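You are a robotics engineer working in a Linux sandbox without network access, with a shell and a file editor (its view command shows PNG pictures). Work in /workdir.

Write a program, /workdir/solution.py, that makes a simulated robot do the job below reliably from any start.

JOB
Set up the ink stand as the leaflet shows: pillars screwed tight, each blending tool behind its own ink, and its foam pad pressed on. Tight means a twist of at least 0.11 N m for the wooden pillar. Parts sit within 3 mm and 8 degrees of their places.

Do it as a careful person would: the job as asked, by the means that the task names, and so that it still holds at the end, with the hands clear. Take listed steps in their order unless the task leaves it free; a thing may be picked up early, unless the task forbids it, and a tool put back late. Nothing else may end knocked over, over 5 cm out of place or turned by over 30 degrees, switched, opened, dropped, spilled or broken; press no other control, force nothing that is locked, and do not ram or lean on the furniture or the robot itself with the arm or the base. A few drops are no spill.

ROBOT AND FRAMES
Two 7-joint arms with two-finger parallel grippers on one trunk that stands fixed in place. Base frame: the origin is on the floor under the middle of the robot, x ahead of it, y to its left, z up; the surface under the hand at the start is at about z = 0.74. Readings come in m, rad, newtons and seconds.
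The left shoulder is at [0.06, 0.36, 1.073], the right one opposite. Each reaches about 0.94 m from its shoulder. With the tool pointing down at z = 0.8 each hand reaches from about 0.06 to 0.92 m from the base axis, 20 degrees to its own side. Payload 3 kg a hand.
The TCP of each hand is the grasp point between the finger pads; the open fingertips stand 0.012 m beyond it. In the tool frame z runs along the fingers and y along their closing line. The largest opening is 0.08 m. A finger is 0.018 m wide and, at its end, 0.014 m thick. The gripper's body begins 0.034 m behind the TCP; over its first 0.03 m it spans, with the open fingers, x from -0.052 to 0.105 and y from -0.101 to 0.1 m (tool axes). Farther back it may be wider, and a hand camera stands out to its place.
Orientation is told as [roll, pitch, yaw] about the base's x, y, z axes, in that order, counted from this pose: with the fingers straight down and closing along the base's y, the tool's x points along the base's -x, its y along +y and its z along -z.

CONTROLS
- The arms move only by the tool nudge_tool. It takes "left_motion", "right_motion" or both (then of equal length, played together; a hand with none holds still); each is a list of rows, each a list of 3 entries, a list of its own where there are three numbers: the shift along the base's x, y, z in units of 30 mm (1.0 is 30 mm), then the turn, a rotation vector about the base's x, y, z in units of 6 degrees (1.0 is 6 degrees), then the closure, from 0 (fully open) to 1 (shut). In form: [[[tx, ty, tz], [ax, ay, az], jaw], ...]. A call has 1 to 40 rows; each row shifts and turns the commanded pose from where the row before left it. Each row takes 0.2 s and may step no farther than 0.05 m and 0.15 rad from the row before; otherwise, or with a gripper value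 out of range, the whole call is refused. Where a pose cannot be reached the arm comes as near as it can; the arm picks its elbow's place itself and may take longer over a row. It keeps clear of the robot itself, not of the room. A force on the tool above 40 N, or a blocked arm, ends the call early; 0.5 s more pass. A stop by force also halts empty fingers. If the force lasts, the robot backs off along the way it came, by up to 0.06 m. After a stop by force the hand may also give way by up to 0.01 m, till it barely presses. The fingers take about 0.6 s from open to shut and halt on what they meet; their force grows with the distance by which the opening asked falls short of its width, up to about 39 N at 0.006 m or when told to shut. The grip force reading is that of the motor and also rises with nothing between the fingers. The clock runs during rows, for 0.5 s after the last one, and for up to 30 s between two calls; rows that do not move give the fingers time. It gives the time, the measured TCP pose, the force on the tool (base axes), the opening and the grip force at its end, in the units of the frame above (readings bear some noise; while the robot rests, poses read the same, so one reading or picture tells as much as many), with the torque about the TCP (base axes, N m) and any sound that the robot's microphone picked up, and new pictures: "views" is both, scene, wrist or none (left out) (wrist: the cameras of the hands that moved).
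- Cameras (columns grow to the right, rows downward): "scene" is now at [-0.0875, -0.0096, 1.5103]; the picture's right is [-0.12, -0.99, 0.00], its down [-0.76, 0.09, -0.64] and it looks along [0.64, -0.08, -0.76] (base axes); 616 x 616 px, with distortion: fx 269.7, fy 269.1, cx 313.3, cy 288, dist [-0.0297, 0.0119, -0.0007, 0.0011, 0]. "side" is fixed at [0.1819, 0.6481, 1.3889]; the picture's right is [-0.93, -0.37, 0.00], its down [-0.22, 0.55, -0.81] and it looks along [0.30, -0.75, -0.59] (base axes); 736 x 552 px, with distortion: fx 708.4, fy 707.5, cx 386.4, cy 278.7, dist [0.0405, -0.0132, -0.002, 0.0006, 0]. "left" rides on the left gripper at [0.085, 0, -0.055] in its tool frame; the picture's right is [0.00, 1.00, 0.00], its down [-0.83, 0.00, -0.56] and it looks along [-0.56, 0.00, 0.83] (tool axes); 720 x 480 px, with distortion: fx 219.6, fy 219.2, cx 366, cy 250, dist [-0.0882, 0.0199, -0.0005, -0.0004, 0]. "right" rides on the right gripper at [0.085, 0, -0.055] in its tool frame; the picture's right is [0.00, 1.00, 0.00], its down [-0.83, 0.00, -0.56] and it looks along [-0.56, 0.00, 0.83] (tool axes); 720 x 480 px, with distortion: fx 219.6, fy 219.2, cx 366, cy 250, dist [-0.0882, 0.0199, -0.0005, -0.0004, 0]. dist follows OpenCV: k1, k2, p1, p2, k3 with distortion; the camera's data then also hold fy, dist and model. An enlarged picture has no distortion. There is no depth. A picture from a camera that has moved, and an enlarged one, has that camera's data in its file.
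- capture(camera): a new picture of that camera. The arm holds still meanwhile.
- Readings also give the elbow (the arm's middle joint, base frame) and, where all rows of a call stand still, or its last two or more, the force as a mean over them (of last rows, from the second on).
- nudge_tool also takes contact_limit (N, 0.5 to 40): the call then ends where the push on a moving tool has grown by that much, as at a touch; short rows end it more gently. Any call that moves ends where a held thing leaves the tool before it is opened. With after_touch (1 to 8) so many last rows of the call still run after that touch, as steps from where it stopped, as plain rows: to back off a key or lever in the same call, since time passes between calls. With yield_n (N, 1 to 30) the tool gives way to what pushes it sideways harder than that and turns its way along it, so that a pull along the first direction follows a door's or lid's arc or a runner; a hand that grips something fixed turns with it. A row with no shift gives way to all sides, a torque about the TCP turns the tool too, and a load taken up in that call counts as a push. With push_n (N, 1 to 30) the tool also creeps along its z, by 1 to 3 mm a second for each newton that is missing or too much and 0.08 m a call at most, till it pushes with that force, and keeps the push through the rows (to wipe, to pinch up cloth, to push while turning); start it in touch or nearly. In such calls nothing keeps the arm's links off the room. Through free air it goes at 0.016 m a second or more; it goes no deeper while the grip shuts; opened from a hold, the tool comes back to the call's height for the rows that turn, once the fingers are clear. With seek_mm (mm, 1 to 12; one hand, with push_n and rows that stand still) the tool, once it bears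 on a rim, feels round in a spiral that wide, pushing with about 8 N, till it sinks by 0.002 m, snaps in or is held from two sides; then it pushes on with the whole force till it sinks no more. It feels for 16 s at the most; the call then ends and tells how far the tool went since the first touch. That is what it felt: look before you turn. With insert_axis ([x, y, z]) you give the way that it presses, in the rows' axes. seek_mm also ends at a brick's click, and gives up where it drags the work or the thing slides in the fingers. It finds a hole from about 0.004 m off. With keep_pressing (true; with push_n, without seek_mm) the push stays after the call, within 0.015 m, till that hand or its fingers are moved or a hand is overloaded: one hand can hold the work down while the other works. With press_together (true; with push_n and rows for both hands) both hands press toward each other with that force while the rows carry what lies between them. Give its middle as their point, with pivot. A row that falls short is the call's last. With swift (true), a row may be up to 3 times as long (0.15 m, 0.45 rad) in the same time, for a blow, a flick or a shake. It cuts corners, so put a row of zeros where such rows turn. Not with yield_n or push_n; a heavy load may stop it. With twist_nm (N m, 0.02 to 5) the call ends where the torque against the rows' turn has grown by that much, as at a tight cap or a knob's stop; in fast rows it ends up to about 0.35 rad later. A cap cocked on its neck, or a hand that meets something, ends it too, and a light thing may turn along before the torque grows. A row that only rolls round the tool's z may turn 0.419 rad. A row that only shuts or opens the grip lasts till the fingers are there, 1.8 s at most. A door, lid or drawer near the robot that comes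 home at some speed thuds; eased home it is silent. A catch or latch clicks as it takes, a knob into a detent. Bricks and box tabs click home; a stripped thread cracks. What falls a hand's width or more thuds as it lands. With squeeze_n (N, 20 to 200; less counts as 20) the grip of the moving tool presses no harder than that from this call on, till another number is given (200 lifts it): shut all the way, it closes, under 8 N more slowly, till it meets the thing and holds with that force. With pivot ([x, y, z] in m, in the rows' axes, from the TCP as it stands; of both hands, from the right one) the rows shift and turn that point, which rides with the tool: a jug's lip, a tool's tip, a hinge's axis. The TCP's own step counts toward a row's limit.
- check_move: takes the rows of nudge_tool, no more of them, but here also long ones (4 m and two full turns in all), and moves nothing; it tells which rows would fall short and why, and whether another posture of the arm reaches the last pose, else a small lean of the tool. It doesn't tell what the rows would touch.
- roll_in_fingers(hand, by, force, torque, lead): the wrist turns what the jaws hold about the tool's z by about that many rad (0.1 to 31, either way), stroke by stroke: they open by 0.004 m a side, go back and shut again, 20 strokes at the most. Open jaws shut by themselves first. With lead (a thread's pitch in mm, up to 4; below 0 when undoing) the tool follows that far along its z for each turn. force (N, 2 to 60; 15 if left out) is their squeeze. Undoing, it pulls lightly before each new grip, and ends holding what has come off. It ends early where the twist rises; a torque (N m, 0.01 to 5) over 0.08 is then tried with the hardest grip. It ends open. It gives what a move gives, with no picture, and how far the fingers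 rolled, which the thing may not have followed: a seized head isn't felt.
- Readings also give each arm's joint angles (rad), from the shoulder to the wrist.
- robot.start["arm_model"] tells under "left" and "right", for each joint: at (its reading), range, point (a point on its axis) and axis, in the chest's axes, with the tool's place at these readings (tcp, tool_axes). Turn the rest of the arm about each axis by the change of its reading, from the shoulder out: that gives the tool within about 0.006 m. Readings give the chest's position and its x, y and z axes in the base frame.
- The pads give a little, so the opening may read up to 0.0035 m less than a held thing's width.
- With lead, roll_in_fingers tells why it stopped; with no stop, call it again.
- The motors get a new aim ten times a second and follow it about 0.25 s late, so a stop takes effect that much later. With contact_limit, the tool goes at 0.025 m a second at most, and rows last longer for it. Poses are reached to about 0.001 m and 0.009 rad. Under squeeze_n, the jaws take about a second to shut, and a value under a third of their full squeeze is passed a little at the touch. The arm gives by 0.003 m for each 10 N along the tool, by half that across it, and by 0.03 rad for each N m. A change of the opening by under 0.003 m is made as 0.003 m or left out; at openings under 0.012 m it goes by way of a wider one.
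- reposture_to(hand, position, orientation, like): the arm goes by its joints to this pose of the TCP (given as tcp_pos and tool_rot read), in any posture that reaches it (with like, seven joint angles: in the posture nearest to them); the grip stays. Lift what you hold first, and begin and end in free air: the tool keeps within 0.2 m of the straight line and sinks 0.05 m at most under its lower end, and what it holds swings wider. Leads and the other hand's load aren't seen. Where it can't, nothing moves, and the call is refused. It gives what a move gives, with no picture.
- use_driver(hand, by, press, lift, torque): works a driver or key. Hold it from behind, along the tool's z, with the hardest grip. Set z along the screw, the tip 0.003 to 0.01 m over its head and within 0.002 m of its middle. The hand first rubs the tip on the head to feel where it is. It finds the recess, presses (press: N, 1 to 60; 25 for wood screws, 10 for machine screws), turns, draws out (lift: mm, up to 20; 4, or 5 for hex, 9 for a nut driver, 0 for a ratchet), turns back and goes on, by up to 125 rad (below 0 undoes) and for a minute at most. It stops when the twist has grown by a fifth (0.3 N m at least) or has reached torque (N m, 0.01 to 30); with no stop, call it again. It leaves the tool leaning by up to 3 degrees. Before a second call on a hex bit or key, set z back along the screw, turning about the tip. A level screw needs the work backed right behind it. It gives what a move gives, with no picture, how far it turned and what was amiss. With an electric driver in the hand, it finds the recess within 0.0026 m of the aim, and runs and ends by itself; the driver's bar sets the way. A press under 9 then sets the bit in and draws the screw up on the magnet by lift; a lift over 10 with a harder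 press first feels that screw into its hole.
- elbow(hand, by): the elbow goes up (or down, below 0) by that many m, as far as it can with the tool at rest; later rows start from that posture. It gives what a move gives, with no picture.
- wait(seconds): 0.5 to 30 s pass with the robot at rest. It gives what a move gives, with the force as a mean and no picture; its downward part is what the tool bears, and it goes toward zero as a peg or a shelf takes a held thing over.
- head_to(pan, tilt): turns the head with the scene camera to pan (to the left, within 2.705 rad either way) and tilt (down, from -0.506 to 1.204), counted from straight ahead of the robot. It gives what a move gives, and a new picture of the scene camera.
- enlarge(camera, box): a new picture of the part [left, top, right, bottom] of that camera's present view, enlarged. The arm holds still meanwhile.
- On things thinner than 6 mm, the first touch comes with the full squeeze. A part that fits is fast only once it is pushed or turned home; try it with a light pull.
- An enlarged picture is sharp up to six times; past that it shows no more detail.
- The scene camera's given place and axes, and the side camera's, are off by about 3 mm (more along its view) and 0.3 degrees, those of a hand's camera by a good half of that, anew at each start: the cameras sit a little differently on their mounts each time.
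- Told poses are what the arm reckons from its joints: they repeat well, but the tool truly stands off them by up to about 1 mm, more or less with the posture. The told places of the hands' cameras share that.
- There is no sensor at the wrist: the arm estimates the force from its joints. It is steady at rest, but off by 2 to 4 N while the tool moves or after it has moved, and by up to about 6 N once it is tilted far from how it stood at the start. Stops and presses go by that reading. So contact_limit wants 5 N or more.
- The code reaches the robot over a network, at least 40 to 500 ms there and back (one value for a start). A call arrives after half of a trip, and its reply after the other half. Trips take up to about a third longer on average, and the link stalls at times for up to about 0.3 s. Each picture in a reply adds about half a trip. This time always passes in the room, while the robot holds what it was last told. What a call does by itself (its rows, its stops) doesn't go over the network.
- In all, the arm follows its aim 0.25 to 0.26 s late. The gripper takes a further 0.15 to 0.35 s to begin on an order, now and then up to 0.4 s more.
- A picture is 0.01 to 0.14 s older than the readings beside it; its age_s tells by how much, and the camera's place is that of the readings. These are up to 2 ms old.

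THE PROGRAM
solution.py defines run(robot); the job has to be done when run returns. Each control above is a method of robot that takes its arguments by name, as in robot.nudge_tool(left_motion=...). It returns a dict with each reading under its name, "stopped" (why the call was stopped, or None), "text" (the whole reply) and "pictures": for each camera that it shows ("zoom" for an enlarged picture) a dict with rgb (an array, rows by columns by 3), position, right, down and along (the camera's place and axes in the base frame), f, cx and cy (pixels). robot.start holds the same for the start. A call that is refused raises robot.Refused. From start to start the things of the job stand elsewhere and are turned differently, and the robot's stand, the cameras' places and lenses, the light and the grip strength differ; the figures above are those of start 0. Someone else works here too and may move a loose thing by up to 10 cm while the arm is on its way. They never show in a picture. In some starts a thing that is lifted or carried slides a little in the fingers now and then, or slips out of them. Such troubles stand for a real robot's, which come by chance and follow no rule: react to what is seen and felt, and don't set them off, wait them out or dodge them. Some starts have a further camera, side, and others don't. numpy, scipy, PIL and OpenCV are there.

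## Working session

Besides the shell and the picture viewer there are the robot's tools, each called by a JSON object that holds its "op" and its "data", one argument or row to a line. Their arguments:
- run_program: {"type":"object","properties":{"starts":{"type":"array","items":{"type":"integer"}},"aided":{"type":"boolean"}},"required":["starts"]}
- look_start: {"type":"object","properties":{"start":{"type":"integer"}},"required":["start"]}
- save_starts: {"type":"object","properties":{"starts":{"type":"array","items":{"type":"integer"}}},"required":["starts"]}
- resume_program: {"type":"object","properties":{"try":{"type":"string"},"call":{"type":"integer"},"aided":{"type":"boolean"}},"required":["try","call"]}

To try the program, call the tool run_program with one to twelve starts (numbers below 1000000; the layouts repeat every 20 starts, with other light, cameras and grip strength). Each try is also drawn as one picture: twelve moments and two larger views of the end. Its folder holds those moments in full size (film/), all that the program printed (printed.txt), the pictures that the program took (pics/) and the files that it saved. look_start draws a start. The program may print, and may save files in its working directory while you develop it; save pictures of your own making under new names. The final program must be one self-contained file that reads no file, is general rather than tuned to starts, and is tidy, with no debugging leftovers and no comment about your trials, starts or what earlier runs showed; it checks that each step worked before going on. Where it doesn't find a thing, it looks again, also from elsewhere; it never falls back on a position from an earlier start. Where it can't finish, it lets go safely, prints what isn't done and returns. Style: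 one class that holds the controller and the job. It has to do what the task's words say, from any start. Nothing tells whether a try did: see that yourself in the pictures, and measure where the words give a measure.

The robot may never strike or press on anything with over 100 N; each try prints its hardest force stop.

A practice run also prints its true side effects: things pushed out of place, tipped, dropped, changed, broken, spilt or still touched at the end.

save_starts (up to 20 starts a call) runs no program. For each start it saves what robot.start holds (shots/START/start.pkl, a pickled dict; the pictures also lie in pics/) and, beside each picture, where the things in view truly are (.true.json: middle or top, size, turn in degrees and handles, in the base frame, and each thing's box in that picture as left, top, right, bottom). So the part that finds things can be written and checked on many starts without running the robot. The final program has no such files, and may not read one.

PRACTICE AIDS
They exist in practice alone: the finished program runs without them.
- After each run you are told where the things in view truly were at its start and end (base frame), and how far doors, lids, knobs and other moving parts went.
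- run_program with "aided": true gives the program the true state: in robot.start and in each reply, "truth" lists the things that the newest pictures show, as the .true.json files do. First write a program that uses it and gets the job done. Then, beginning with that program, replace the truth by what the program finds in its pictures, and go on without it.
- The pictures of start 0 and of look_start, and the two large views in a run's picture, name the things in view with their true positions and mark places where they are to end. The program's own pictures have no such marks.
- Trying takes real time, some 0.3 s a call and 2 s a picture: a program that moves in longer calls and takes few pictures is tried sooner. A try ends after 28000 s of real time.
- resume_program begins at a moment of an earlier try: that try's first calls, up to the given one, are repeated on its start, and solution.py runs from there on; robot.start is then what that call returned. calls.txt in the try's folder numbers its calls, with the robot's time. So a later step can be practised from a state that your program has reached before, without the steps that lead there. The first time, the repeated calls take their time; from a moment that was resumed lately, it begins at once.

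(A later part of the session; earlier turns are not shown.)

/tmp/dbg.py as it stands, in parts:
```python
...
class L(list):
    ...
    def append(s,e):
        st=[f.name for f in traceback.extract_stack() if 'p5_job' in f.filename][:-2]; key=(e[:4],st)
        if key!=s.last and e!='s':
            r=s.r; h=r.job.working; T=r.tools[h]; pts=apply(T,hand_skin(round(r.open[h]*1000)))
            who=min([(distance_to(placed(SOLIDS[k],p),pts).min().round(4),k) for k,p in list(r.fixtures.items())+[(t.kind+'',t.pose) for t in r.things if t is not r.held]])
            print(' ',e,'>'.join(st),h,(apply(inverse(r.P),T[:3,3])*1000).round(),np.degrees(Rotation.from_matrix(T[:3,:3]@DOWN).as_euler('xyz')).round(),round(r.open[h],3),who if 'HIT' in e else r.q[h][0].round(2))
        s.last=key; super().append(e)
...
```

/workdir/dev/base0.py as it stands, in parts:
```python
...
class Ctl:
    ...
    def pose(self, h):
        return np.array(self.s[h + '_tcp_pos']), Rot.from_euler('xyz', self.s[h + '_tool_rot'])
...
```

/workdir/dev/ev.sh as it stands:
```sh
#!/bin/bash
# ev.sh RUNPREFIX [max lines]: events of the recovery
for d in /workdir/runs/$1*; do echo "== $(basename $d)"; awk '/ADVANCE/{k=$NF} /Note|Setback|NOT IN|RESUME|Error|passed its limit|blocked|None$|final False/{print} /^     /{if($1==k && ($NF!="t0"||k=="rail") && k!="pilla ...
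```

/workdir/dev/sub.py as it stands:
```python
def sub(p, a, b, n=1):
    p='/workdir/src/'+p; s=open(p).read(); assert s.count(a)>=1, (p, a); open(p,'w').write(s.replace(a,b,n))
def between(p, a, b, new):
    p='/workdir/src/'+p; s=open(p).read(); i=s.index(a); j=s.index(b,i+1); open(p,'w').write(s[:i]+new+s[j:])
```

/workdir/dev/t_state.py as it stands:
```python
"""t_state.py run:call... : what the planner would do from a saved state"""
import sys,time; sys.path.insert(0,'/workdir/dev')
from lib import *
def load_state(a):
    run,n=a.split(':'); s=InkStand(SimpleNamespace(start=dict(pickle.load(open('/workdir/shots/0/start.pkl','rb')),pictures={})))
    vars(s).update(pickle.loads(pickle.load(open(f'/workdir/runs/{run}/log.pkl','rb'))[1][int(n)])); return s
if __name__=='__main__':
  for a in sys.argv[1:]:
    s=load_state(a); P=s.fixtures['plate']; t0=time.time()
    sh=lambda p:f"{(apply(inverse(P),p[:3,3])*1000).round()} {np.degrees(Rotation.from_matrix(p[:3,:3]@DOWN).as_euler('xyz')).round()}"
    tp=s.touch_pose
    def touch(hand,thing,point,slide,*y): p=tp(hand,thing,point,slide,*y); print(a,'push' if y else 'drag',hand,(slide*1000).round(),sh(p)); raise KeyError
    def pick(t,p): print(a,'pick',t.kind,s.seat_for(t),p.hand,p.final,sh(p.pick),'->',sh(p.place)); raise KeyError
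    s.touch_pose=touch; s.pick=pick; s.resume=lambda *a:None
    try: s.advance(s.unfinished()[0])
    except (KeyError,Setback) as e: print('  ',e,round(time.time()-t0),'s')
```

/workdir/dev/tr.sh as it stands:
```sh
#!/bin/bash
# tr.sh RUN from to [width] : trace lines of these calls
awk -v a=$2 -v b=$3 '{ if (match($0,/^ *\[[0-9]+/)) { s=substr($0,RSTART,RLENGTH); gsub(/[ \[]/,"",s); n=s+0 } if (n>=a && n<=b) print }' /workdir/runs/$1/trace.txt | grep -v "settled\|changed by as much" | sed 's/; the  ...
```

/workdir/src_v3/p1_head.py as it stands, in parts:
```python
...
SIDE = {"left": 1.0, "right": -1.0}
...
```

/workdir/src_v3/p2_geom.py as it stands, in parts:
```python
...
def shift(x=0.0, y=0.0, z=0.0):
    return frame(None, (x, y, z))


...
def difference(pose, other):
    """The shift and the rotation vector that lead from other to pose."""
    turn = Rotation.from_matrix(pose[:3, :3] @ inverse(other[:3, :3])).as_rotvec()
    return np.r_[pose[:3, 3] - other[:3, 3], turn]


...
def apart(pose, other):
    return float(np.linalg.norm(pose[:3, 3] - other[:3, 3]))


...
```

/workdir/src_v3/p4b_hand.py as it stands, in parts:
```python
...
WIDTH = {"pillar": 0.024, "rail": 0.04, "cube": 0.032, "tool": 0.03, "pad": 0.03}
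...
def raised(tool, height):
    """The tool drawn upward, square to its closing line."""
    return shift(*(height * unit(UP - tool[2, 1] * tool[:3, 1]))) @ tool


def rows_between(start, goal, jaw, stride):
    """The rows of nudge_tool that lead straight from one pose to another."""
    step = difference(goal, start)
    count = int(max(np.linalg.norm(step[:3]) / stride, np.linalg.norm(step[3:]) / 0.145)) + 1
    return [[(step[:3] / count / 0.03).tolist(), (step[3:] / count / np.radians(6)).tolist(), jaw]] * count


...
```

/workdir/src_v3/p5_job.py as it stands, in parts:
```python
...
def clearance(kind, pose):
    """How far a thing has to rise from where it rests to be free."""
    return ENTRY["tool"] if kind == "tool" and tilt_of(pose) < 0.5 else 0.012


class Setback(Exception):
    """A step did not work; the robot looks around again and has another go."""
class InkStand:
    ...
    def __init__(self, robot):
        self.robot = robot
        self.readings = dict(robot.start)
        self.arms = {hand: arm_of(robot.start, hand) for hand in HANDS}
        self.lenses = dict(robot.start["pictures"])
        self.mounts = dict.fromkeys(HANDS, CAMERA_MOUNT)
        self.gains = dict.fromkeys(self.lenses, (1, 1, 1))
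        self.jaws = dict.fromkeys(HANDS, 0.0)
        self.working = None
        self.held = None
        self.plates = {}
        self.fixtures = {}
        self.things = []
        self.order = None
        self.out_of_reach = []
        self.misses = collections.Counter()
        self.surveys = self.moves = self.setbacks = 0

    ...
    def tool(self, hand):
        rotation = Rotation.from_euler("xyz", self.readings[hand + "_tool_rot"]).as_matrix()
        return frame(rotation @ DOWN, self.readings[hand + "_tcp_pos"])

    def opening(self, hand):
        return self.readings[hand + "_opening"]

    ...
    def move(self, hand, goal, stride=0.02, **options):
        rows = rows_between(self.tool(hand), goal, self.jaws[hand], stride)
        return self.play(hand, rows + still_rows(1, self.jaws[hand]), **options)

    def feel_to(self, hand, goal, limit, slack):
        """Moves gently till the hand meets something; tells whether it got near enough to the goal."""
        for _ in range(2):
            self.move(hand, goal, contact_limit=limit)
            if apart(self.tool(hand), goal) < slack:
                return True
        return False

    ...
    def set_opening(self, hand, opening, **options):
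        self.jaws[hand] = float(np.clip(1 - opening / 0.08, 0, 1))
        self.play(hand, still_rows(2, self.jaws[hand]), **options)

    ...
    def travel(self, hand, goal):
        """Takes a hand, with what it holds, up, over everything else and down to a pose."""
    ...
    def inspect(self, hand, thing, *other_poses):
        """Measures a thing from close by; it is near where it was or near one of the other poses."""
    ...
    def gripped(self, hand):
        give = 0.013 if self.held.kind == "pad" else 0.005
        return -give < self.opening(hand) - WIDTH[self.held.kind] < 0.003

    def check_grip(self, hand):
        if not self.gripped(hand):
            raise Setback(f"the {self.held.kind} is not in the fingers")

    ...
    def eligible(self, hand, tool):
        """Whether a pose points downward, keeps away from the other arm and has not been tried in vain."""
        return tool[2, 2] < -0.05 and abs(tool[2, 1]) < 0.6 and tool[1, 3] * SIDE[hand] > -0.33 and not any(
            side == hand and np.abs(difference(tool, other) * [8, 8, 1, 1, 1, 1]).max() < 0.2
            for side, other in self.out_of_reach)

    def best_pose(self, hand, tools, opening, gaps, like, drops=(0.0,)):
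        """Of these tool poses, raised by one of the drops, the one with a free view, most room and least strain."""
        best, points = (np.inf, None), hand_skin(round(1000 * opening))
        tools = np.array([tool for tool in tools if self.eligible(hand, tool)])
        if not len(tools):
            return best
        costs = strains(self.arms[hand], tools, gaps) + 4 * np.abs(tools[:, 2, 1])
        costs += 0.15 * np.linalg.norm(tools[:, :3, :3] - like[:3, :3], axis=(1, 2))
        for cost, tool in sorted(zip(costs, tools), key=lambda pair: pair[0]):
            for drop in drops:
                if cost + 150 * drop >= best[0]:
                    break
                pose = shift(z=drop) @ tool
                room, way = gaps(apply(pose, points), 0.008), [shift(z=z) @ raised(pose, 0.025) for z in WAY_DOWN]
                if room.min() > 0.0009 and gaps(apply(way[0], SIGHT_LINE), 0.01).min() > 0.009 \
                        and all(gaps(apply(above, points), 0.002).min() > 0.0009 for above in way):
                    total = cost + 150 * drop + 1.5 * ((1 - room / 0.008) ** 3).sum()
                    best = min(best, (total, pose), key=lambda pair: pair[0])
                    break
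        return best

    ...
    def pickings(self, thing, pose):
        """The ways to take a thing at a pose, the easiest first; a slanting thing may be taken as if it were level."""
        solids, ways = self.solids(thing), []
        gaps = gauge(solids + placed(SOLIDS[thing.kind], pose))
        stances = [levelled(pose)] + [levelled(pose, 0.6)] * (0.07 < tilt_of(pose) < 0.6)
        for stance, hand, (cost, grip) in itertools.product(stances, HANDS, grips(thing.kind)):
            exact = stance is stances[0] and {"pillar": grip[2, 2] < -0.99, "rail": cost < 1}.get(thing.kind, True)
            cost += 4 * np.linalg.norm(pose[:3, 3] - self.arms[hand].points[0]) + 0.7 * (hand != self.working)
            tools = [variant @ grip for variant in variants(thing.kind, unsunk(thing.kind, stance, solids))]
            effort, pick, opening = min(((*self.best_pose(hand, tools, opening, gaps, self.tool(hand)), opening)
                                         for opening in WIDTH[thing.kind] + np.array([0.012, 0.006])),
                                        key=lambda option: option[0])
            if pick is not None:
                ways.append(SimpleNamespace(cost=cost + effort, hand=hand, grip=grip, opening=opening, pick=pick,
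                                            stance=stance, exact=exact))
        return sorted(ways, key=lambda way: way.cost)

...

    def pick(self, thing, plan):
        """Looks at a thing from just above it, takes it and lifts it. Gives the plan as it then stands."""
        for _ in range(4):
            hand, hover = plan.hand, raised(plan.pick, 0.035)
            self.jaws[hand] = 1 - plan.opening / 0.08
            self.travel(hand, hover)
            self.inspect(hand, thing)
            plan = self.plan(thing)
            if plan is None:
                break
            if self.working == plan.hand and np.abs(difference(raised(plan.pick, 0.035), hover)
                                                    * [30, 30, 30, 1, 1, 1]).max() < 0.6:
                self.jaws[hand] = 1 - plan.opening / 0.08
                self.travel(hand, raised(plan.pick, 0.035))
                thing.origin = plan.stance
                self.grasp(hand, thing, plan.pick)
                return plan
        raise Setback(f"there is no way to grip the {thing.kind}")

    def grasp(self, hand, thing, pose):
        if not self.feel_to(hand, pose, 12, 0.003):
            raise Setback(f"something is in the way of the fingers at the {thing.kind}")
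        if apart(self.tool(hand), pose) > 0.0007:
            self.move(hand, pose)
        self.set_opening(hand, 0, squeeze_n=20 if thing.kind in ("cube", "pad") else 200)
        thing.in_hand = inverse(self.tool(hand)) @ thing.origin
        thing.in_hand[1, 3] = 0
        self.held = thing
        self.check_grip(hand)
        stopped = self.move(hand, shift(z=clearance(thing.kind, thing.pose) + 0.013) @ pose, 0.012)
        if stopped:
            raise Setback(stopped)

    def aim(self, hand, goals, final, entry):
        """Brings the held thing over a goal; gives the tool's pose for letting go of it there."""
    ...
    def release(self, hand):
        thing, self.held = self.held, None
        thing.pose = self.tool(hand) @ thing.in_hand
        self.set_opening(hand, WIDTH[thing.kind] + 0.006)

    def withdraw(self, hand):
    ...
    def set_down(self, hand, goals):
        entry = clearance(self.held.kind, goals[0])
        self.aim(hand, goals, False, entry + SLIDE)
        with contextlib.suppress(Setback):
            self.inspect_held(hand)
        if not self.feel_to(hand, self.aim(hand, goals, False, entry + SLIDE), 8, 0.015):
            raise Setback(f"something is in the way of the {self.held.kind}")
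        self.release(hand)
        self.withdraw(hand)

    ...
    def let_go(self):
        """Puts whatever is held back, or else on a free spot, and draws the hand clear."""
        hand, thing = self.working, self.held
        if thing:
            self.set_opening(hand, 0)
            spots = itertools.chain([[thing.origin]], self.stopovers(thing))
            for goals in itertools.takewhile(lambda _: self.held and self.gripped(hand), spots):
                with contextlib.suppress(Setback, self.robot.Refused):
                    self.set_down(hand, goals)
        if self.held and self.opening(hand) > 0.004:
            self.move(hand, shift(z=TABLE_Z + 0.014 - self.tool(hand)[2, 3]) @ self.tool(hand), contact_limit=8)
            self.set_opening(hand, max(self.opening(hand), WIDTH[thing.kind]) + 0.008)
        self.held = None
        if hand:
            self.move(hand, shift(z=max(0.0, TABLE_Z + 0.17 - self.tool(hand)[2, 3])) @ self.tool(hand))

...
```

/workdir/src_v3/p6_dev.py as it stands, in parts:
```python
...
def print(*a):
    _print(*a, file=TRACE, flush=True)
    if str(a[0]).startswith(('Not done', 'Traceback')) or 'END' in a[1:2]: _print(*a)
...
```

{"op": "run_program", "data": {
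  "starts": [61,62,66,68],
  "aided": true
}}

```text
start 61: the program ran to its end; ended at 1744 s after 918 calls; force stops 0; side effects: none; picture: runs/028_start61/film.png
truly, at the start (base frame, m): five hole rail middle [0.655, -0.03, 0.764], turned -90.0 degrees; brown ink cube middle [0.422, -0.095, 0.76], turned 153.0 degrees; brown blending tool middle [0.59, 0.225, 0.793], turned -90.0 degrees; brown foam pad middle [0.505, 0.24, 0.755], turned -90.0 degrees; blue ink cube middle [0.552, -0.304, 0.76], turned 82.0 degrees; blue blending tool middle [0.65, 0.2, 0.793], turned -90.0 degrees; blue foam pad middle [0.435, 0.27, 0.755], turned -90.0 degrees; green ink cube middle [0.574, -0.36, 0.76], turned 72.0 degrees; green blending tool middle [0.65, 0.25, 0.793], turned -90.0 degrees; green foam pad middle [0.505, 0.3, 0.755], turned -90.0 degrees; red ink cube middle [0.384, -0.329, 0.756], turned -60.0 degrees; red blending tool middle [0.59, 0.275, 0.793], turned -90.0 degrees; red foam pad middle [0.435, 0.21, 0.755], turned -90.0 degrees; yellow ink cube middle [0.628, -0.278, 0.76], turned 105.0 degrees; yellow blending tool middle [0.65, 0.3, 0.793], turned -90.0 degrees; yellow foam pad middle [0.505, 0.18, 0.755], turned -90.0 degrees
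truly, at the end (base frame, m): five hole rail middle [0.555, -0.03, 0.838], turned -90.0 degrees; brown ink cube middle [0.493, 0.058, 0.771], turned -180.0 degrees; brown blending tool middle [0.555, 0.058, 0.824], turned -90.0 degrees; brown foam pad middle [0.555, 0.058, 0.863], turned -135.0 degrees; blue ink cube middle [0.494, 0.014, 0.771], turned 90.0 degrees; blue blending tool middle [0.556, 0.014, 0.824], turned -105.0 degrees; blue foam pad middle [0.556, 0.015, 0.863], turned -135.0 degrees; green ink cube middle [0.493, -0.03, 0.771], turned 90.0 degrees; green blending tool middle [0.556, -0.031, 0.824], turned 35.0 degrees; green foam pad middle [0.556, -0.03, 0.863], turned 117.0 degrees; red ink cube middle [0.494, -0.074, 0.771], turned 92.0 degrees; red blending tool middle [0.555, -0.074, 0.824], turned -90.0 degrees; red foam pad middle [0.555, -0.074, 0.863], turned -91.0 degrees; yellow ink cube middle [0.493, -0.119, 0.771], turned 90.0 degrees; yellow blending tool middle [0.556, -0.119, 0.824], turned -150.0 degrees; yellow foam pad middle [0.555, -0.118, 0.863], turned -135.0 degrees
[917 1744s cpu297] END []
[918 1744s cpu297] END true errors {'rail': [0.0], 'cube': [0.0, 1.0, 0.0, 1.0, 1.0], 'tool': [0.5, 1.1, 1.5, 0.5, 1.5], 'pad': [0.5, 1.5, 1.1, 0.5, 0.5]}

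start 62: the program ran to its end; ended at 2108 s after 963 calls; force stops 0; side effects: none; picture: runs/028_start62/film.png
truly, at the start (base frame, m): five hole rail middle [0.705, 0.02, 0.764], turned -90.0 degrees; brown ink cube middle [0.584, -0.163, 0.76], turned 100.0 degrees; brown blending tool middle [0.64, 0.275, 0.793], turned -90.0 degrees; brown foam pad middle [0.555, 0.29, 0.755], turned -90.0 degrees; blue ink cube middle [0.466, -0.159, 0.76], turned -51.0 degrees; blue blending tool middle [0.7, 0.25, 0.793], turned -90.0 degrees; blue foam pad middle [0.485, 0.32, 0.755], turned -90.0 degrees; green ink cube middle [0.431, -0.259, 0.755], turned -2.0 degrees; green blending tool middle [0.7, 0.3, 0.793], turned -90.0 degrees; green foam pad middle [0.555, 0.35, 0.755], turned -90.0 degrees; red ink cube middle [0.543, -0.25, 0.76], turned -77.0 degrees; red blending tool middle [0.64, 0.325, 0.793], turned -90.0 degrees; red foam pad middle [0.485, 0.26, 0.755], turned -90.0 degrees; yellow ink cube middle [0.667, -0.162, 0.76], turned -90.0 degrees; yellow blending tool middle [0.7, 0.35, 0.793], turned -90.0 degrees; yellow foam pad middle [0.548, 0.224, 0.755], turned -166.0 degrees
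truly, at the end (base frame, m): five hole rail middle [0.605, 0.02, 0.838], turned -90.0 degrees; brown ink cube middle [0.544, 0.107, 0.771], turned 90.0 degrees; brown blending tool middle [0.606, 0.107, 0.824], turned -89.0 degrees; brown foam pad middle [0.606, 0.107, 0.863], turned -70.0 degrees; blue ink cube middle [0.544, 0.064, 0.771], turned -90.0 degrees; blue blending tool middle [0.606, 0.063, 0.824], turned -90.0 degrees; blue foam pad middle [0.606, 0.063, 0.863], turned -133.0 degrees; green ink cube middle [0.543, 0.02, 0.771], turned -180.0 degrees; green blending tool middle [0.606, 0.019, 0.824], turned -90.0 degrees; green foam pad middle [0.605, 0.019, 0.863], turned -135.0 degrees; red ink cube middle [0.543, -0.025, 0.771], turned -90.0 degrees; red blending tool middle [0.605, -0.025, 0.824], turned -90.0 degrees; red foam pad middle [0.606, -0.026, 0.863], turned -135.0 degrees; yellow ink cube middle [0.543, -0.068, 0.771], turned 180.0 degrees; yellow blending tool middle [0.606, -0.069, 0.824], turned -91.0 degrees; yellow foam pad middle [0.606, -0.069, 0.863], turned 162.0 degrees
[962 2107s cpu342] END []
[963 2107s cpu342] END true errors {'rail': [0.0], 'cube': [1.4, 1.0, 0.0, 1.0, 0.0], 'tool': [1.5, 1.5, 1.5, 1.1, 1.5], 'pad': [1.5, 1.5, 1.1, 2.3, 1.5]}

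start 66: the program ran to its end; ended at 1567 s after 847 calls; force stops 0; side effects: none; picture: runs/028_start66/film.png
truly, at the start (base frame, m): five hole rail middle [0.605, -0.08, 0.764], turned -90.0 degrees; brown ink cube middle [0.377, -0.057, 0.76], turned 64.0 degrees; brown blending tool middle [0.54, 0.175, 0.793], turned -90.0 degrees; brown foam pad middle [0.456, 0.2, 0.755], turned 22.0 degrees; blue ink cube middle [0.346, -0.435, 0.76], turned 41.0 degrees; blue blending tool middle [0.6, 0.15, 0.793], turned -90.0 degrees; blue foam pad middle [0.385, 0.22, 0.755], turned -90.0 degrees; green ink cube middle [0.365, -0.31, 0.76], turned -61.0 degrees; green blending tool middle [0.6, 0.2, 0.793], turned -90.0 degrees; green foam pad middle [0.455, 0.25, 0.755], turned -90.0 degrees; red ink cube middle [0.573, -0.326, 0.76], turned -118.0 degrees; red blending tool middle [0.54, 0.225, 0.793], turned -90.0 degrees; red foam pad middle [0.385, 0.16, 0.755], turned -90.0 degrees; yellow ink cube middle [0.406, -0.436, 0.76], turned -68.0 degrees; yellow blending tool middle [0.6, 0.25, 0.793], turned -90.0 degrees; yellow foam pad middle [0.468, 0.135, 0.755], turned -78.0 degrees
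truly, at the end (base frame, m): five hole rail middle [0.506, -0.081, 0.838], turned -90.0 degrees; brown ink cube middle [0.443, 0.008, 0.771], turned 90.0 degrees; brown blending tool middle [0.505, 0.008, 0.824], turned -85.0 degrees; brown foam pad middle [0.505, 0.008, 0.863], turned -23.0 degrees; blue ink cube middle [0.443, -0.036, 0.771], turned -90.0 degrees; blue blending tool middle [0.506, -0.037, 0.824], turned -91.0 degrees; blue foam pad middle [0.505, -0.036, 0.863], turned -93.0 degrees; green ink cube middle [0.443, -0.081, 0.771], turned 180.0 degrees; green blending tool middle [0.505, -0.08, 0.824], turned -90.0 degrees; green foam pad middle [0.505, -0.08, 0.863], turned -162.0 degrees; red ink cube middle [0.444, -0.124, 0.771], turned -90.0 degrees; red blending tool middle [0.505, -0.124, 0.824], turned -90.0 degrees; red foam pad middle [0.505, -0.124, 0.863], turned -58.0 degrees; yellow ink cube middle [0.443, -0.168, 0.771], turned -180.0 degrees; yellow blending tool middle [0.506, -0.169, 0.824], turned -90.0 degrees; yellow foam pad middle [0.505, -0.169, 0.863], turned -33.0 degrees
[846 1567s cpu242] END []
[847 1567s cpu242] END true errors {'rail': [1.4], 'cube': [0.0, 0.0, 1.0, 1.0, 0.0], 'tool': [0.5, 1.5, 0.5, 0.5, 1.5], 'pad': [0.5, 0.5, 0.5, 0.5, 1.1]}

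start 68: the program ran to its end; ended at 1640 s after 784 calls; force stops 0; side effects: none; picture: runs/028_start68/film.png
truly, at the start (base frame, m): five hole rail middle [0.555, -0.03, 0.764], turned -90.0 degrees; brown ink cube middle [0.489, -0.332, 0.76], turned -178.0 degrees; brown blending tool middle [0.49, 0.225, 0.793], turned -90.0 degrees; brown foam pad middle [0.405, 0.24, 0.755], turned -90.0 degrees; blue ink cube middle [0.313, -0.149, 0.76], turned -15.0 degrees; blue blending tool middle [0.55, 0.2, 0.793], turned -90.0 degrees; blue foam pad middle [0.349, 0.265, 0.755], turned -45.0 degrees; green ink cube middle [0.344, -0.372, 0.76], turned -90.0 degrees; green blending tool middle [0.55, 0.25, 0.793], turned -90.0 degrees; green foam pad middle [0.405, 0.3, 0.755], turned -90.0 degrees; red ink cube middle [0.566, -0.347, 0.76], turned 166.0 degrees; red blending tool middle [0.49, 0.275, 0.793], turned -90.0 degrees; red foam pad middle [0.335, 0.21, 0.755], turned -90.0 degrees; yellow ink cube middle [0.294, -0.413, 0.755], turned -116.0 degrees; yellow blending tool middle [0.55, 0.3, 0.793], turned -90.0 degrees; yellow foam pad middle [0.405, 0.18, 0.755], turned -90.0 degrees
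truly, at the end (base frame, m): five hole rail middle [0.454, -0.03, 0.838], turned -90.0 degrees; brown ink cube middle [0.393, 0.058, 0.771], turned 90.0 degrees; brown blending tool middle [0.49, 0.225, 0.793], turned -90.0 degrees; brown foam pad middle [0.405, 0.24, 0.755], turned -90.0 degrees; blue ink cube middle [0.313, -0.149, 0.76], turned -15.0 degrees; blue blending tool middle [0.55, 0.2, 0.793], turned -90.0 degrees; blue foam pad middle [0.349, 0.265, 0.755], turned -45.0 degrees; green ink cube middle [0.393, -0.029, 0.771], turned 90.0 degrees; green blending tool middle [0.55, 0.25, 0.793], turned -90.0 degrees; green foam pad middle [0.405, 0.3, 0.755], turned -90.0 degrees; red ink cube middle [0.565, -0.337, 0.76], turned -104.0 degrees; red blending tool middle [0.49, 0.275, 0.793], turned -90.0 degrees; red foam pad middle [0.335, 0.21, 0.755], turned -90.0 degrees; yellow ink cube middle [0.287, -0.412, 0.755], turned -116.0 degrees; yellow blending tool middle [0.55, 0.3, 0.793], turned -90.0 degrees; yellow foam pad middle [0.405, 0.18, 0.755], turned -90.0 degrees
Not done: 3 of 5 cubes are not in place.
Not done: 5 of 5 tools are not in place.
Not done: 5 of 5 pads are not in place.
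[783 1639s cpu617] END ['cube', 'tool', 'pad']
[784 1639s cpu617] END true errors {'rail': [1.0], 'cube': [0.0, 181.9, 1.0, 314.4, 412.9], 'tool': [173.3, 211.1, 297.2, 352.1, 429.7], 'pad': [217.2, 292.9, 350.7, 326.5, 320.7]}
```

```bash
cd /workdir; dev/ev.sh 028_start68 60; dev/ev.sh 028_start62 30
```

```text
== 028_start68
Setback: the pillar is not where it was
[213] INJECT rail 0.09 [120 0 122]
     rail 0.87 None [544 -29 763] tilt 6 yaw 0 | five err [-0 0 -0] t0
[266] plan cube 4 right  pick [298 -416 770] [0 -17 155] place [349 -273 776] [0 -17 150]
Setback: the cube is not in the fingers
     cube 0.81 48 [292 -414 753] tilt 19 yaw 65 | yellow err [-0 -0 -1] t24
[362] plan cube 4 right  pick [295 -415 765] [0 24 -25] place [347 -271 770] [-0 24 -30]
Setback: the cube is not in the fingers
     cube 0 45 [291 -413 752] tilt 22 yaw 59 | yellow err [-1 -0 -2] t24
[400] plan cube 4 None
[412] INJECT cube 0.02 [138 -308 117]
     cube 0.84 48 [293 -413 754] tilt 26 yaw 65 | yellow err [0 -0 -0] t24
[445] plan cube 4 right  pick [298 -416 767] [-0 -24 155] place [350 -273 772] [0 -24 150]
Setback: the cube is not in the fingers
     cube 0.87 48 [292 -412 753] tilt 24 yaw 64 | yellow err [-0 0 -1] t24
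[488] plan cube 4 right  pick [298 -415 765] [0 -24 154] place [350 -273 772] [0 -24 150]
Setback: the cube is not in the fingers
     cube 0.86 44 [292 -413 752] tilt 21 yaw 65 | yellow err [0 -0 -2] t24
[531] plan cube 4 right  pick [294 -408 761] [0 40 65] place [345 -357 771] [0 62 -90]
Setback: the cube is not in the fingers
     cube 0.87 46 [292 -412 754] tilt 22 yaw 65 | yellow err [0 0 -0] t24
[578] plan cube 4 right  pick [298 -415 767] [0 -24 155] place [350 -273 772] [0 -24 150]
Setback: the cube is not in the fingers
     cube 0 49 [290 -414 750] tilt 19 yaw 67 | yellow err [-1 -1 -4] t24
[621] plan cube 4 None
Setback: the cube cannot be set down as it is held
     cube 0.85 46 [292 -413 754] tilt 21 yaw 65 | yellow err [-0 -0 -0] t24
[675] plan cube 4 right  pick [297 -415 766] [0 -24 155] place [350 -273 772] [0 -24 150]
Setback: the cube is not in the fingers
     cube 0.87 47 [291 -413 753] tilt 21 yaw 65 | yellow err [-0 -0 -1] t23
[718] plan cube 4 right  pick [297 -415 766] [-0 -24 155] place [350 -273 772] [0 -24 150]
Setback: the cube is not in the fingers
     cube 0.87 47 [287 -413 753] tilt 22 yaw 64 | yellow err [0 -0 -1] t21
[761] plan cube 4 right  pick [289 -408 761] [-0 39 64] place [345 -357 771] [0 62 -90]
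Setback: the cube is not in the fingers
== 028_start62
[135] INJECT rail 0.06 [124 1 121]
     rail 0 None [699 14 764] tilt 4 yaw 0 | five err [-0 0 0] t0
[209] INJECT cube 0.08 [10 -164 139]
     cube 0.88 114 [430 -258 755] tilt 21 yaw -2 | green err [-0 0 0] t23
[242] plan cube 0 None
[305] INJECT cube 0.11 [-95 -159 92]
[347] plan cube 0 None
Setback: there is no way to grip the cube
[379] plan cube 0 right  pick [584 -151 772] [-0 -24 89] place [615 -246 772] [0 -24 90]
Setback: there is no way to grip the cube
[422] plan cube 0 None
[470] DRAG right cube [10 -165 -7] 0 by [-17 -46 0]
[546] INJECT tool 0 [126 228 173]
[718] INJECT pad 0.09 [-12 255 112]
[818] INJECT pad 0.12 [-67 275 139]
```

```bash
cd /workdir && dev/tr.sh 028_start68 255 285 220 | grep -v "^     \(pad\|tool\)"; dev/tr.sh 028_start68 362 375 220; echo; grep -h "plan cube 4\|yellow err" runs/020_start28/trace.txt | grep cube | cut -c1-200 | head; ls runs/028_start68/pics | sed -n 1,200p | tr '\n' ' ' | cut -c1-1500
```

```text
[258 628s] held rail [0.86 0.86] open 0.0398 change [-0.3 -0.0 0.8] [-0.1 0.1 -0.0] | five err [0.2 0.2 0.1] t0
[258 628s] seat shift [-0.4 -0.2 -0.0 0.0 0.0 0.3] q 0.95
[263 634s] release at [453.9 -30.8 838.1] tilt 0.1 yaw 0.0 [-0.3 -0.6 1.1] [0.754 0.382 0.026 2.208 -0.012 0.546 -0.78]
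[266 637s] inspect rail 0.92 None [454.1 -30.8 838.4] tilt 0.2 yaw 0.0 | five err [0.1 0.2 0.4] t0
[266 637s] IN PLACE rail [-0.2 -0.4 0.3] 0.2
[266 637s] ADVANCE cube
[266 637s] plan cube 4 right cost 5.5 final False open 0.044 pick [298.7 -416.0 770.0] rpy [0.0 -17.0 155.2] place [349.9 -273.1 776.0] rpy [0.0 -17.0 150.0]
[275 652s] inspect cube 0.88 46 [292.6 -414.0 755.1] tilt 24.1 yaw 64.9 | yellow err [-0.4 0.0 0.1] t24
[275 652s] plan cube 4 right cost 4.8 final False open 0.044 pick [298.3 -416.6 767.4] rpy [0.0 -24.0 154.9] place [350.4 -273.4 772.7] rpy [0.0 -24.0 150.0]
Setback: the cube is not in the fingers
[362 811s] inspect cube 0.92 45 [292.7 -414.0 755.2] tilt 23.8 yaw 64.7 | yellow err [-0.3 -0.0 0.2] t24
[362 811s] plan cube 4 right cost 4.6 final False open 0.044 pick [295.3 -415.2 765.6] rpy [0.0 24.0 -25.3] place [347.5 -271.7 770.8] rpy [-0.0 24.0 -30.0]
Setback: the cube is not in the fingers

     cube 0.82 48 [292.9, -414.2, 755.0] tilt 16.5 yaw 66.9 | yellow err [-1.1, -1.2, 0.0] t25
[228 587s cpu99] plan cube 4 right cost 5.9 final True open 0.038 pick [294.2, -417.9, 765.0] rpy [17.8, 22.0, -16.2] place [389.9, -117.8, 783.9] rpy [0.0, 24.1, -180.0]
[234 596s cpu99] inspect cube 0.93 46 [293.5, -413.4, 755.4] tilt 23.5 yaw 64.7 | yellow err [0.5, 0.6, 0.4] t24
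[234 596s cpu99] plan cube 4 right cost 4.0 final False open 0.044 pick [295.6, -408.9, 761.7] rpy [0.2, 38.5, 64.9] place [345.7, -356.8, 770.9] rpy [-0.0, 62.0, -90.0]
[240 605s cpu100] inspect cube 0.96 45 [293.2, -413.5, 755.5] tilt 24.2 yaw 65.0 | yellow err [0.2, 0.5, 0.5] t24
[240 605s cpu100] plan cube 4 right cost 3.9 final False open 0.044 pick [295.2, -409.0, 761.8] rpy [-0.1, 37.8, 64.9] place [345.7, -356.8, 770.9] rpy [-0.0, 62.0, -90.0]
[253 625s cpu100] held cube [0.98 0.98] open 0.0319 change [0.2, 0.4, 0.4] [-0.1, 0.4, 0.3] | yellow err [0.1, -0.3, 0.2] t1
[257 632s cpu101] plan cube 4 right cost 3.3 final True open 0.044 pick [348.8, -349.5, 777.5] rpy [0.0, 24.0, -0.2] place [389.9, -117.8, 783.9] rpy [0.0, 24.1, -180.0]
[263 639s cpu101] inspect cube 0.97 46 [345.4, -349.1, 760.4] tilt 0.2 yaw -90.0 | yellow err [0.4, 0.9, 0.4] t0
[263 639s cpu102] plan cube 4 right cost 3.0 final True open 0.044 pick [348.2, -349.1, 770.8] rpy [0.0, 24.0, -0.0] place [389.9, -117.8, 783.9] rpy [0.0, 24.1, -180.0]
000_left.json 000_left.png 000_right.json 000_right.png 000_scene.json 000_scene.png 000_side.json 000_side.png 010_scene.json 010_scene.png 011_zoom.json 011_zoom.png 012_zoom.json 012_zoom.png 013_zoom.json 013_zoom.png 021_zoom.json 021_zoom.png 025_zoom.json 025_zoom.png 030_zoom.json 030_zoom.png 035_zoom.json 035_zoom.png 040_zoom.json 040_zoom.png 045_zoom.json 045_zoom.png 049_zoom.json 049_zoom.png 061_zoom.json 061_zoom.png 065_zoom.json 065_zoom.png 070_zoom.json 070_zoom.png 075_zoom.json 075_zoom.png 080_zoom.json 080_zoom.png 084_zoom.json 084_zoom.png 089_zoom.json 089_zoom.png 098_zoom.json 098_zoom.png 104_zoom.json 104_zoom.png 108_zoom.json 108_zoom.png 113_zoom.json 113_zoom.png 123_zoom.json 123_zoom.png 128_zoom.json 128_zoom.png 132_zoom.json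 132_zoom.png 139_zoom.json 139_zoom.png 151_zoom.json 151_zoom.png 162_zoom.json 162_zoom.png 171_zoom.json 171_zoom.png 184_zoom.json 184_zoom.png 193_zoom.json 193_zoom.png 204_zoom.json 204_zoom.png 215_zoom.json 215_zoom.png 223_zoom.json 223_zoom.png 237_zoom.json 237_zoom.png 241_zoom.json 241_zoom.png 256_zoom.json 256_zoom.png 260_zoom.json 260_zoom.png 264_zoom.json 264_zoom.png 273_zoom.json 273_zoom.png 277_zoom.json 277_zoom.png 282_zoom.json 282_zoom.png 287_zoom.json 287_zoom.png 295_zoom.json 295_zoom.png 303_zoom.json 303_zoom.png 313_zoom.json 313_zoom.png 325_zoom.json 325_zoom.png 329_zoom.json 329_zoom.png 334_zoom.json 334_zoom.png 343_zoom.json 343_zoom.png 347_zoom.json 347_zoom.png 351_zoom.
```

```bash
cd /workdir && cat dev/show.py; sed -n 1,40p dev/lib.py
```

```text
"""show.py scale cols run:n,n,... : pictures at those calls with the poses the program had right after"""
import sys; sys.path.insert(0,'/workdir/dev')
from lib import *
ims=[];lab=[]
for a in sys.argv[3:]:
    run,ns=a.split(':'); log=pickle.load(open(f'/workdir/runs/{run}/log.pkl','rb'))[0]
    for n in map(int,ns.split(',')):
        v,e=runview(run,n); ims.append(draw(v,e.get('result',[]))); lab.append(f'{run}:{n}')
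mont(ims,int(sys.argv[2]),sc=float(sys.argv[1]),labels=lab)
import sys, glob
sys.path.insert(0, '/workdir/dev')
from util import *
for f in sorted(glob.glob('/workdir/src/p[1-5]*.py')): exec(compile(open(f).read(), f, 'exec'))
def draw(view, items, crop=None, size=360):
    im = np.clip(view.image, 0, 255).astype(np.uint8).copy(); sc=1; off=np.zeros(2)
    if crop is not None:
        c = project(view, crop[0]); z = apply(inverse(view.pose), crop[0])[2]; h = crop[1] * view.f / z
        sc = size / (2 * h); off = c - h
        im = cv2.warpAffine(im, np.array([[sc, 0, -off[0] * sc], [0, sc, -off[1] * sc]]), (size, size), flags=cv2.INTER_CUBIC)
    for kind, pose in items:
        for p in (outline(kind, pose, view).pixels - off) * sc: cv2.circle(im, tuple(int(round(x * 8)) for x in p), 6, (255, 0, 255), -1, cv2.LINE_AA, 3)
    return im
def true_plate(T): return shift(*(np.array(T['five hole rail']['centre']) + [-0.13, 0, 0.004]))
R0=np.diag([-1.,1,-1])
MOUNT0=frame(np.column_stack([[0,1,0],[-0.82727,0,-0.56181],[-0.56181,0,0.82727]]),[0.085,0,-0.055])
def tool_of(p):
    h=p['hand']; return frame(Rotation.from_euler('xyz',p['reading'][h+'_tool_rot']).as_matrix()@R0,p['reading'][h+'_tcp_pos'])
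def grey_gains(views, plate):
    pts=apply(plate,[(x,y,0) for x in np.linspace(0,.05,6) for y in np.linspace(-.1,.1,15)])
    c=np.concatenate([sample(smoothed(v,2),project(v,pts)) for v in views]); c=c[c.max(1)<=max(245,np.percentile(c.max(1),20))]
    m=np.median(c/c.mean(1,keepdims=True),0); return 1/m
def dataset(i):
    import os
    log,T=loadlog(f'/workdir/data/{i}'); P=true_plate(T); V={}; fn=f'/tmp/cal{i}.pkl'
    if not os.path.exists(fn):
        cal={}
        for h in HANDS:
            views=[make_view(log[f'cal_{h}_{k}'],tool_of(log[f'cal_{h}_{k}'])@MOUNT0) for k in range(4)]
            pl,c,q=fit_mount(P,views); cal[h]=(pl,c,grey_gains(views,pl))
        pickle.dump(cal,open(fn,'wb'))
    cal=pickle.load(open(fn,'rb'))
    for k,p in log.items():
        if p.get('hand') in HANDS: V[k]=make_view(p,tool_of(p)@MOUNT0@cal[p['hand']][1],cal[p['hand']][2]); V[k].tool=tool_of(p)
    return V,T,{h:cal[h][0] for h in HANDS},log
def runview(run, n, cache={}):
    """view saved by the dev build at call n of a run, with its log entry"""
    d=f'/workdir/runs/{run}'
    if run not in cache: cache[run]=pickle.load(open(d+'/log.pkl','rb'))[0], sorted(glob.glob(d+'/pics/*_zoom.png'),key=lambda f:int(f.split('/')[-1].split('_')[0]))
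    log,files=cache[run]; e=log[n]; rgb=np.array(Image.open(files[sorted(log).index(n)-len(log)]).convert('RGB'))
```

```bash
cd /workdir && sed -n 40,60p dev/lib.py; grep -E "^(27[3-9]|28[0-5]) " runs/028_start68/calls.txt | tr '\n' ';'; python dev/show.py 0.55 3 028_start68:275,362,531; ls -t /tmp/*.png pics/*.png 2>/dev/null | head -2; cat dev/mont.py | head -20; grep -n "def mont" -A12 dev/util.py
```

```text
    log,files=cache[run]; e=log[n]; rgb=np.array(Image.open(files[sorted(log).index(n)-len(log)]).convert('RGB'))
    return make_view(dict(rgb=rgb,f=e['f'],cx=e['middle'][0],cy=e['middle'][1]),e['pose'],e['gains'],e['screens']), e
273 650.5 s reposture_to;274 652.2 s nudge_tool;275 652.3 s enlarge;276 654.1 s nudge_tool;277 656.3 s nudge_tool;278 657.3 s nudge_tool;279 658.7 s nudge_tool;280 659.7 s nudge_tool;281 660.6 s nudge_tool;282 662.0 s nudge_tool;283 664.4 s nudge_tool;284 665.4 s nudge_tool;285 671.0 s reposture_to;pics/m.png
pics/m2.png
import sys
from PIL import Image, ImageDraw
out=sys.argv[1]; cols=int(sys.argv[2]); sc=float(sys.argv[3]); fs=sys.argv[4:]
ims=[Image.open(f).convert('RGB') for f in fs]
ims=[i.resize((int(i.width*sc),int(i.height*sc)),Image.LANCZOS) for i in ims]
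w=max(i.width for i in ims); h=max(i.height for i in ims)
W=Image.new('RGB',(w*cols,h*((len(ims)+cols-1)//cols)))
for k,(i,f) in enumerate(zip(ims,fs)):
    ImageDraw.Draw(i).text((2,2),'/'.join(f.split('/')[-3::2]) if f.count('/')>=2 else f,fill=(255,0,255))
    W.paste(i,((k%cols)*w,(k//cols)*h))
W.save(out)
30:def mont(ims, cols, out='pics/m.png', sc=1.0, labels=None):
31-    ims = [cv2.resize(np.ascontiguousarray(i), None, fx=sc, fy=sc, interpolation=cv2.INTER_AREA) for i in ims]
32-    h = max(i.shape[0] for i in ims); w = max(i.shape[1] for i in ims)
33-    W = np.zeros((h * ((len(ims) + cols - 1) // cols), w * cols, 3), np.uint8)
34-    for k, i in enumerate(ims):
35-        if i.ndim == 2: i = np.dstack([i] * 3)
36-        if labels: cv2.putText(i, str(labels[k]), (2, 12), 0, 0.45, (255, 0, 255), 1)
37-        W[k // cols * h:k // cols * h + i.shape[0], k % cols * w:k % cols * w + i.shape[1]] = i
38-    Image.fromarray(W).save(out)
```

View /workdir/pics/m.png

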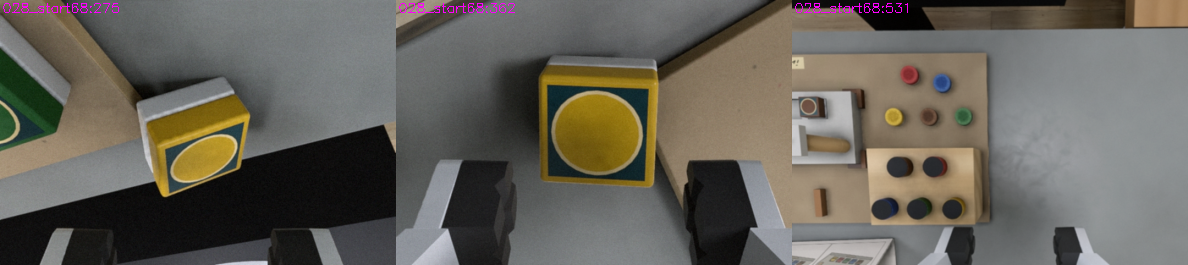

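```bash
cd /workdir && dev/tr.sh 028_start68 531 548 170 | grep -v "^     "; cat > /tmp/tilted.py <<'EOF'
import re,glob
for f in sorted(glob.glob('runs/02[78]*/trace.txt')):
    if '68' in f: continue
    L=open(f).read().splitlines()
    for i,l in enumerate(L):
        m=re.search(r'inspect cube .* tilt ([\d.]+)',l)
        if m and float(m[1])>6 and 'plan cube' in L[i+1] and 'inspect' not in L[i+2]:
            print(f.split('/')[1][-2:],m[1],re.sub(r'open.*?rpy| place.*','',L[i+1].split('cost')[-1]),'|',re.sub(r'^\[.*?\]','',L[i+2])[:90])
EOF
python /tmp/tilted.py
```

```text
[531 1123s] survey [95.0 278.6 44.0]
[531 1123s] ADVANCE cube
[531 1123s] plan cube 4 right cost 4.6 final False open 0.044 pick [294.5 -408.5 761.3] rpy [0.7 40.5 65.9] place [345.1 -357.4 771.2] rpy [0.0 62.0 -90.0]
[538 1155s] inspect cube 0.9 46 [291.4 -412.9 754.1] tilt 19.8 yaw 65.5 | yellow err [-0.6 0.1 -0.9] t24
[538 1155s] plan cube 4 right cost 4.6 final False open 0.044 pick [297.1 -415.5 766.4] rpy [0.0 -24.0 155.5] place [350.4 -273.4 772.7] rpy [0.0 -24.0 150.0]
[542 1164s] inspect cube 0.87 44 [291.9 -413.1 755.3] tilt 24.7 yaw 65.1 | yellow err [-0.1 -0.1 0.3] t24
[542 1164s] plan cube 4 right cost 3.9 final False open 0.044 pick [297.5 -415.7 767.6] rpy [-0.0 -24.0 155.1] place [350.4 -273.4 772.7] rpy [0.0 -24.0 150.0]
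Setback: the cube is not in the fingers
56 23.2  3.1 final True  [-9.1, 4.4, 156.8] |  held cube [0.89 0.89] open 0.0314 change [0.1, 0.1, -0.0] [0.0, -0.3, 0.1] | yellow err [
56 18.1  3.8 final True  [11.1, 3.4, -144.0] |  held cube [0.81 0.91] open 0.0314 change [0.1, 0.1, 2.6] [0.0, 4.2, 0.1] | red err [0.4, 
57 27.6  3.4 final True  [0.0, 3.6, 179.8] |  held cube [0.86 0.87] open 0.0315 change [0.3, -0.0, -0.5] [-0.1, -0.0, 0.0] | green err 
57 19.5  3.3 final True  [-9.4, -28.4, 28.0] |  held cube [0.87 0.87] open 0.0314 change [-0.2, 0.0, 0.2] [-0.3, 0.1, 0.3] | brown err [0
58 19.8  2.9 final True  [11.1, -27.9, 56.0] |  held cube [0.81 0.86] open 0.0315 change [0.6, 0.3, 0.3] [-0.1, 2.1, -0.0] | green err [0
59 26.6  2.4 final True  [-0.0, 15.6, -90.0] |  held cube [0.9  0.91] open 0.0312 change [-0.5, 0.1, 1.7] [-0.0, 0.5, 0.0] | brown err [0
59 22.4  4.9 final True  [19.7, 24.5, -30.8] |  held cube [0.91 0.91] open 0.0316 change [0.2, 0.2, -0.1] [-0.0, 0.2, -0.2] | blue err [-
60 23.2  3.2 final True  [-0.1, 21.8, 8.5] |  held cube [0.99 0.99] open 0.032 change [0.2, 0.2, -0.2] [0.1, -0.0, -0.0] | brown err [-
60 21.7  3.0 final True  [0.0, -2.3, 177.5] |  held cube [0.87 0.87] open 0.0316 change [0.2, 0.2, -0.4] [0.0, 0.1, -0.1] | blue err [0.
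63 20.0  3.6 final True  [15.2, 2.1, -131.3] |  held cube [0.86 0.86] open 0.0313 change [0.3, -0.0, -0.0] [-0.0, -0.1, 0.4] | green err 
63 23.7  2.6 final True  [-0.1, 12.7, -175.5] |  held cube [0.86 0.87] open 0.0315 change [0.2, -0.0, -0.1] [-0.0, -0.0, -0.0] | blue err 
61 19.6  4.1 final True  [10.0, 5.9, -149.7] |  held cube [0.9 0.9] open 0.0313 change [0.1, 0.2, 0.0] [0.1, 0.0, 0.0] | red err [-0.1, 0
62 23.2  3.4 final True  [-0.1, 6.2, 178.9] |  held cube [0.7  0.88] open 0.0312 change [0.1, 0.4, 2.2] [0.2, 1.3, -0.4] | green err [-0
```

```bash
cd /workdir && cat > /tmp/e3.py <<'EOF'
from sub import *
sub('p5_job.py', """            cost += 4 * np.linalg.norm(pose[:3, 3] - self.arms[hand].points[0]) + 0.7 * (hand != self.working)
""", """            cost += 4 * np.linalg.norm(pose[:3, 3] - self.arms[hand].points[0]) + 0.7 * (hand != self.working)
            cost += 6 * (stance is not stances[0])
""")
sub('p5_job.py', """        self.out_of_reach = []
""", """        self.out_of_reach = []
        self.failed_grips = []
""")
sub('p5_job.py', """        return tool[2, 2] < -0.05 and abs(tool[2, 1]) < 0.6 and tool[1, 3] * SIDE[hand] > -0.33 and not any(
            side == hand and np.abs(difference(tool, other) * [8, 8, 1, 1, 1, 1]).max() < 0.2
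            for side, other in self.out_of_reach)
""", """        return tool[2, 2] < -0.05 and abs(tool[2, 1]) < 0.6 and tool[1, 3] * SIDE[hand] > -0.33 \\
            and not any(side == hand and alike(tool, other) for side, other in self.out_of_reach)
""")
sub('p5_job.py', """        costs += 0.15 * np.linalg.norm(tools[:, :3, :3] - like[:3, :3], axis=(1, 2))
""", """        costs += 0.15 * np.linalg.norm(tools[:, :3, :3] - like[:3, :3], axis=(1, 2))
        costs += [3 * sum(alike(tool, other) for other in self.failed_grips) for tool in tools]
""")
sub('p4b_hand.py', '''def rows_between(''', '''def alike(tool, other):
    return np.abs(difference(tool, other) * [8, 8, 1, 1, 1, 1]).max() < 0.2


def rows_between(''')
between('p5_job.py', "    def pick(self", "        stopped = self.move(hand, shift(z=clearance(", '''    def pick(self, thing, plan):
        """Looks at a thing from just above it, takes it and lifts it. Gives the plan as it then stands, or None."""
        for _ in range(4):
            hand, hover = plan.hand, raised(plan.pick, 0.035)
            self.jaws[hand] = 1 - plan.opening / 0.08
            self.travel(hand, hover)
            self.inspect(hand, thing)
            plan = self.plan(thing)
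            if plan is None:
                return None
            if self.working == plan.hand and np.abs(difference(raised(plan.pick, 0.035), hover)
                                                    * [30, 30, 30, 1, 1, 1]).max() < 0.6:
                self.jaws[hand] = 1 - plan.opening / 0.08
                self.travel(hand, raised(plan.pick, 0.035))
                thing.origin = plan.stance
                try:
                    self.grasp(hand, thing, plan.pick)
                except Setback:
                    self.failed_grips.append(plan.pick)
                    raise
                return plan
        raise Setback(f"the {thing.kind} looks different from every side")

    def grasp(self, hand, thing, pose):
        if not self.feel_to(hand, pose, 12, 0.003):
            raise Setback(f"something is in the way of the fingers at the {thing.kind}")
        if apart(self.tool(hand), pose) > 0.0007:
            self.move(hand, pose)
        self.set_opening(hand, 0, squeeze_n=20 if thing.kind in ("cube", "pad") else 200)
        thing.in_hand = inverse(self.tool(hand)) @ thing.origin
        thing.in_hand[1, 3] = 0
        self.held = thing
        self.check_grip(hand)
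''')
sub('p5_job.py', """        give = 0.013 if self.held.kind == "pad" else 0.005
        return -give < self.opening(hand) - WIDTH[self.held.kind] < 0.003
""", """        least, most = {"pad": (-0.013, 0.003), "cube": (-0.005, 0.007)}.get(self.held.kind, (-0.005, 0.003))
        return least < self.opening(hand) - WIDTH[self.held.kind] < most
""")
sub('p5_job.py', """        thing.pose = self.tool(hand) @ thing.in_hand
        self.set_opening(hand, WIDTH[thing.kind] + 0.006)
""", """        thing.pose = self.tool(hand) @ thing.in_hand
        self.set_opening(hand, max(self.opening(hand), WIDTH[thing.kind]) + 0.006)
""")
sub('p5_job.py', """            self.set_opening(hand, max(self.opening(hand), WIDTH[thing.kind]) + 0.008)
""", """            self.release(hand)
""")
EOF
PYTHONPATH=dev python /tmp/e3.py && OMP_NUM_THREADS=1 python dev/t_state.py 028_start68:266 028_start68:531 028_start68:761; sed -i 's/^    def touch(hand,thing,point,slide,\*y): p=tp(hand,thing,point,slide,\*y); print/    def touch(hand,thing,point,slide,*y):\n        p=tp(hand,thing,point,slide,*y)\n        if p is not None: print/; s/s.resume=lambda \*a:None/s.resume=s.study=lambda *a:None/' dev/t_state.py; OMP_NUM_THREADS=1 python dev/t_state.py 023_start31:477 023_start21:327 023_start35:492 023_start23:280 023_start26:352
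```

```text
028_start68:266 pick cube 4 right False [-126. -386.    2.] [  0. -17. 155.] -> [ -75. -243.    8.] [  0. -17. 150.]
    1 s
028_start68:531 pick cube 4 right False [-131. -378.   -7.] [ 1. 41. 66.] -> [ -80. -327.    3.] [  0.  62. -90.]
    1 s
028_start68:761 pick cube 4 right False [-135. -378.   -7.] [-0. 40. 64.] -> [ -80. -327.    3.] [  0.  62. -90.]
    1 s
023_start31:477 pick cube 1 left False [-102.   43.    0.] [  1. -23. -13.] -> [ -87. -220.    9.] [  0.  65. 180.]
    1 s
023_start21:327 drag right [23. -9.  0.] [92.  7. 13.] [ 0.  0. -6.]
    22 s
023_start35:492 drag right [-50.   1.   0.] [-26. -44.  28.] [  0. -11.  -2.]
    14 s
023_start23:280 drag left [  0. -25.   0.] [84.  2.  8.] [0. 0. 0.]
    6 s
023_start26:352 drag right [ -0. -25.   0.] [83.  1.  8.] [ 0.  0. -0.]
    7 s
```

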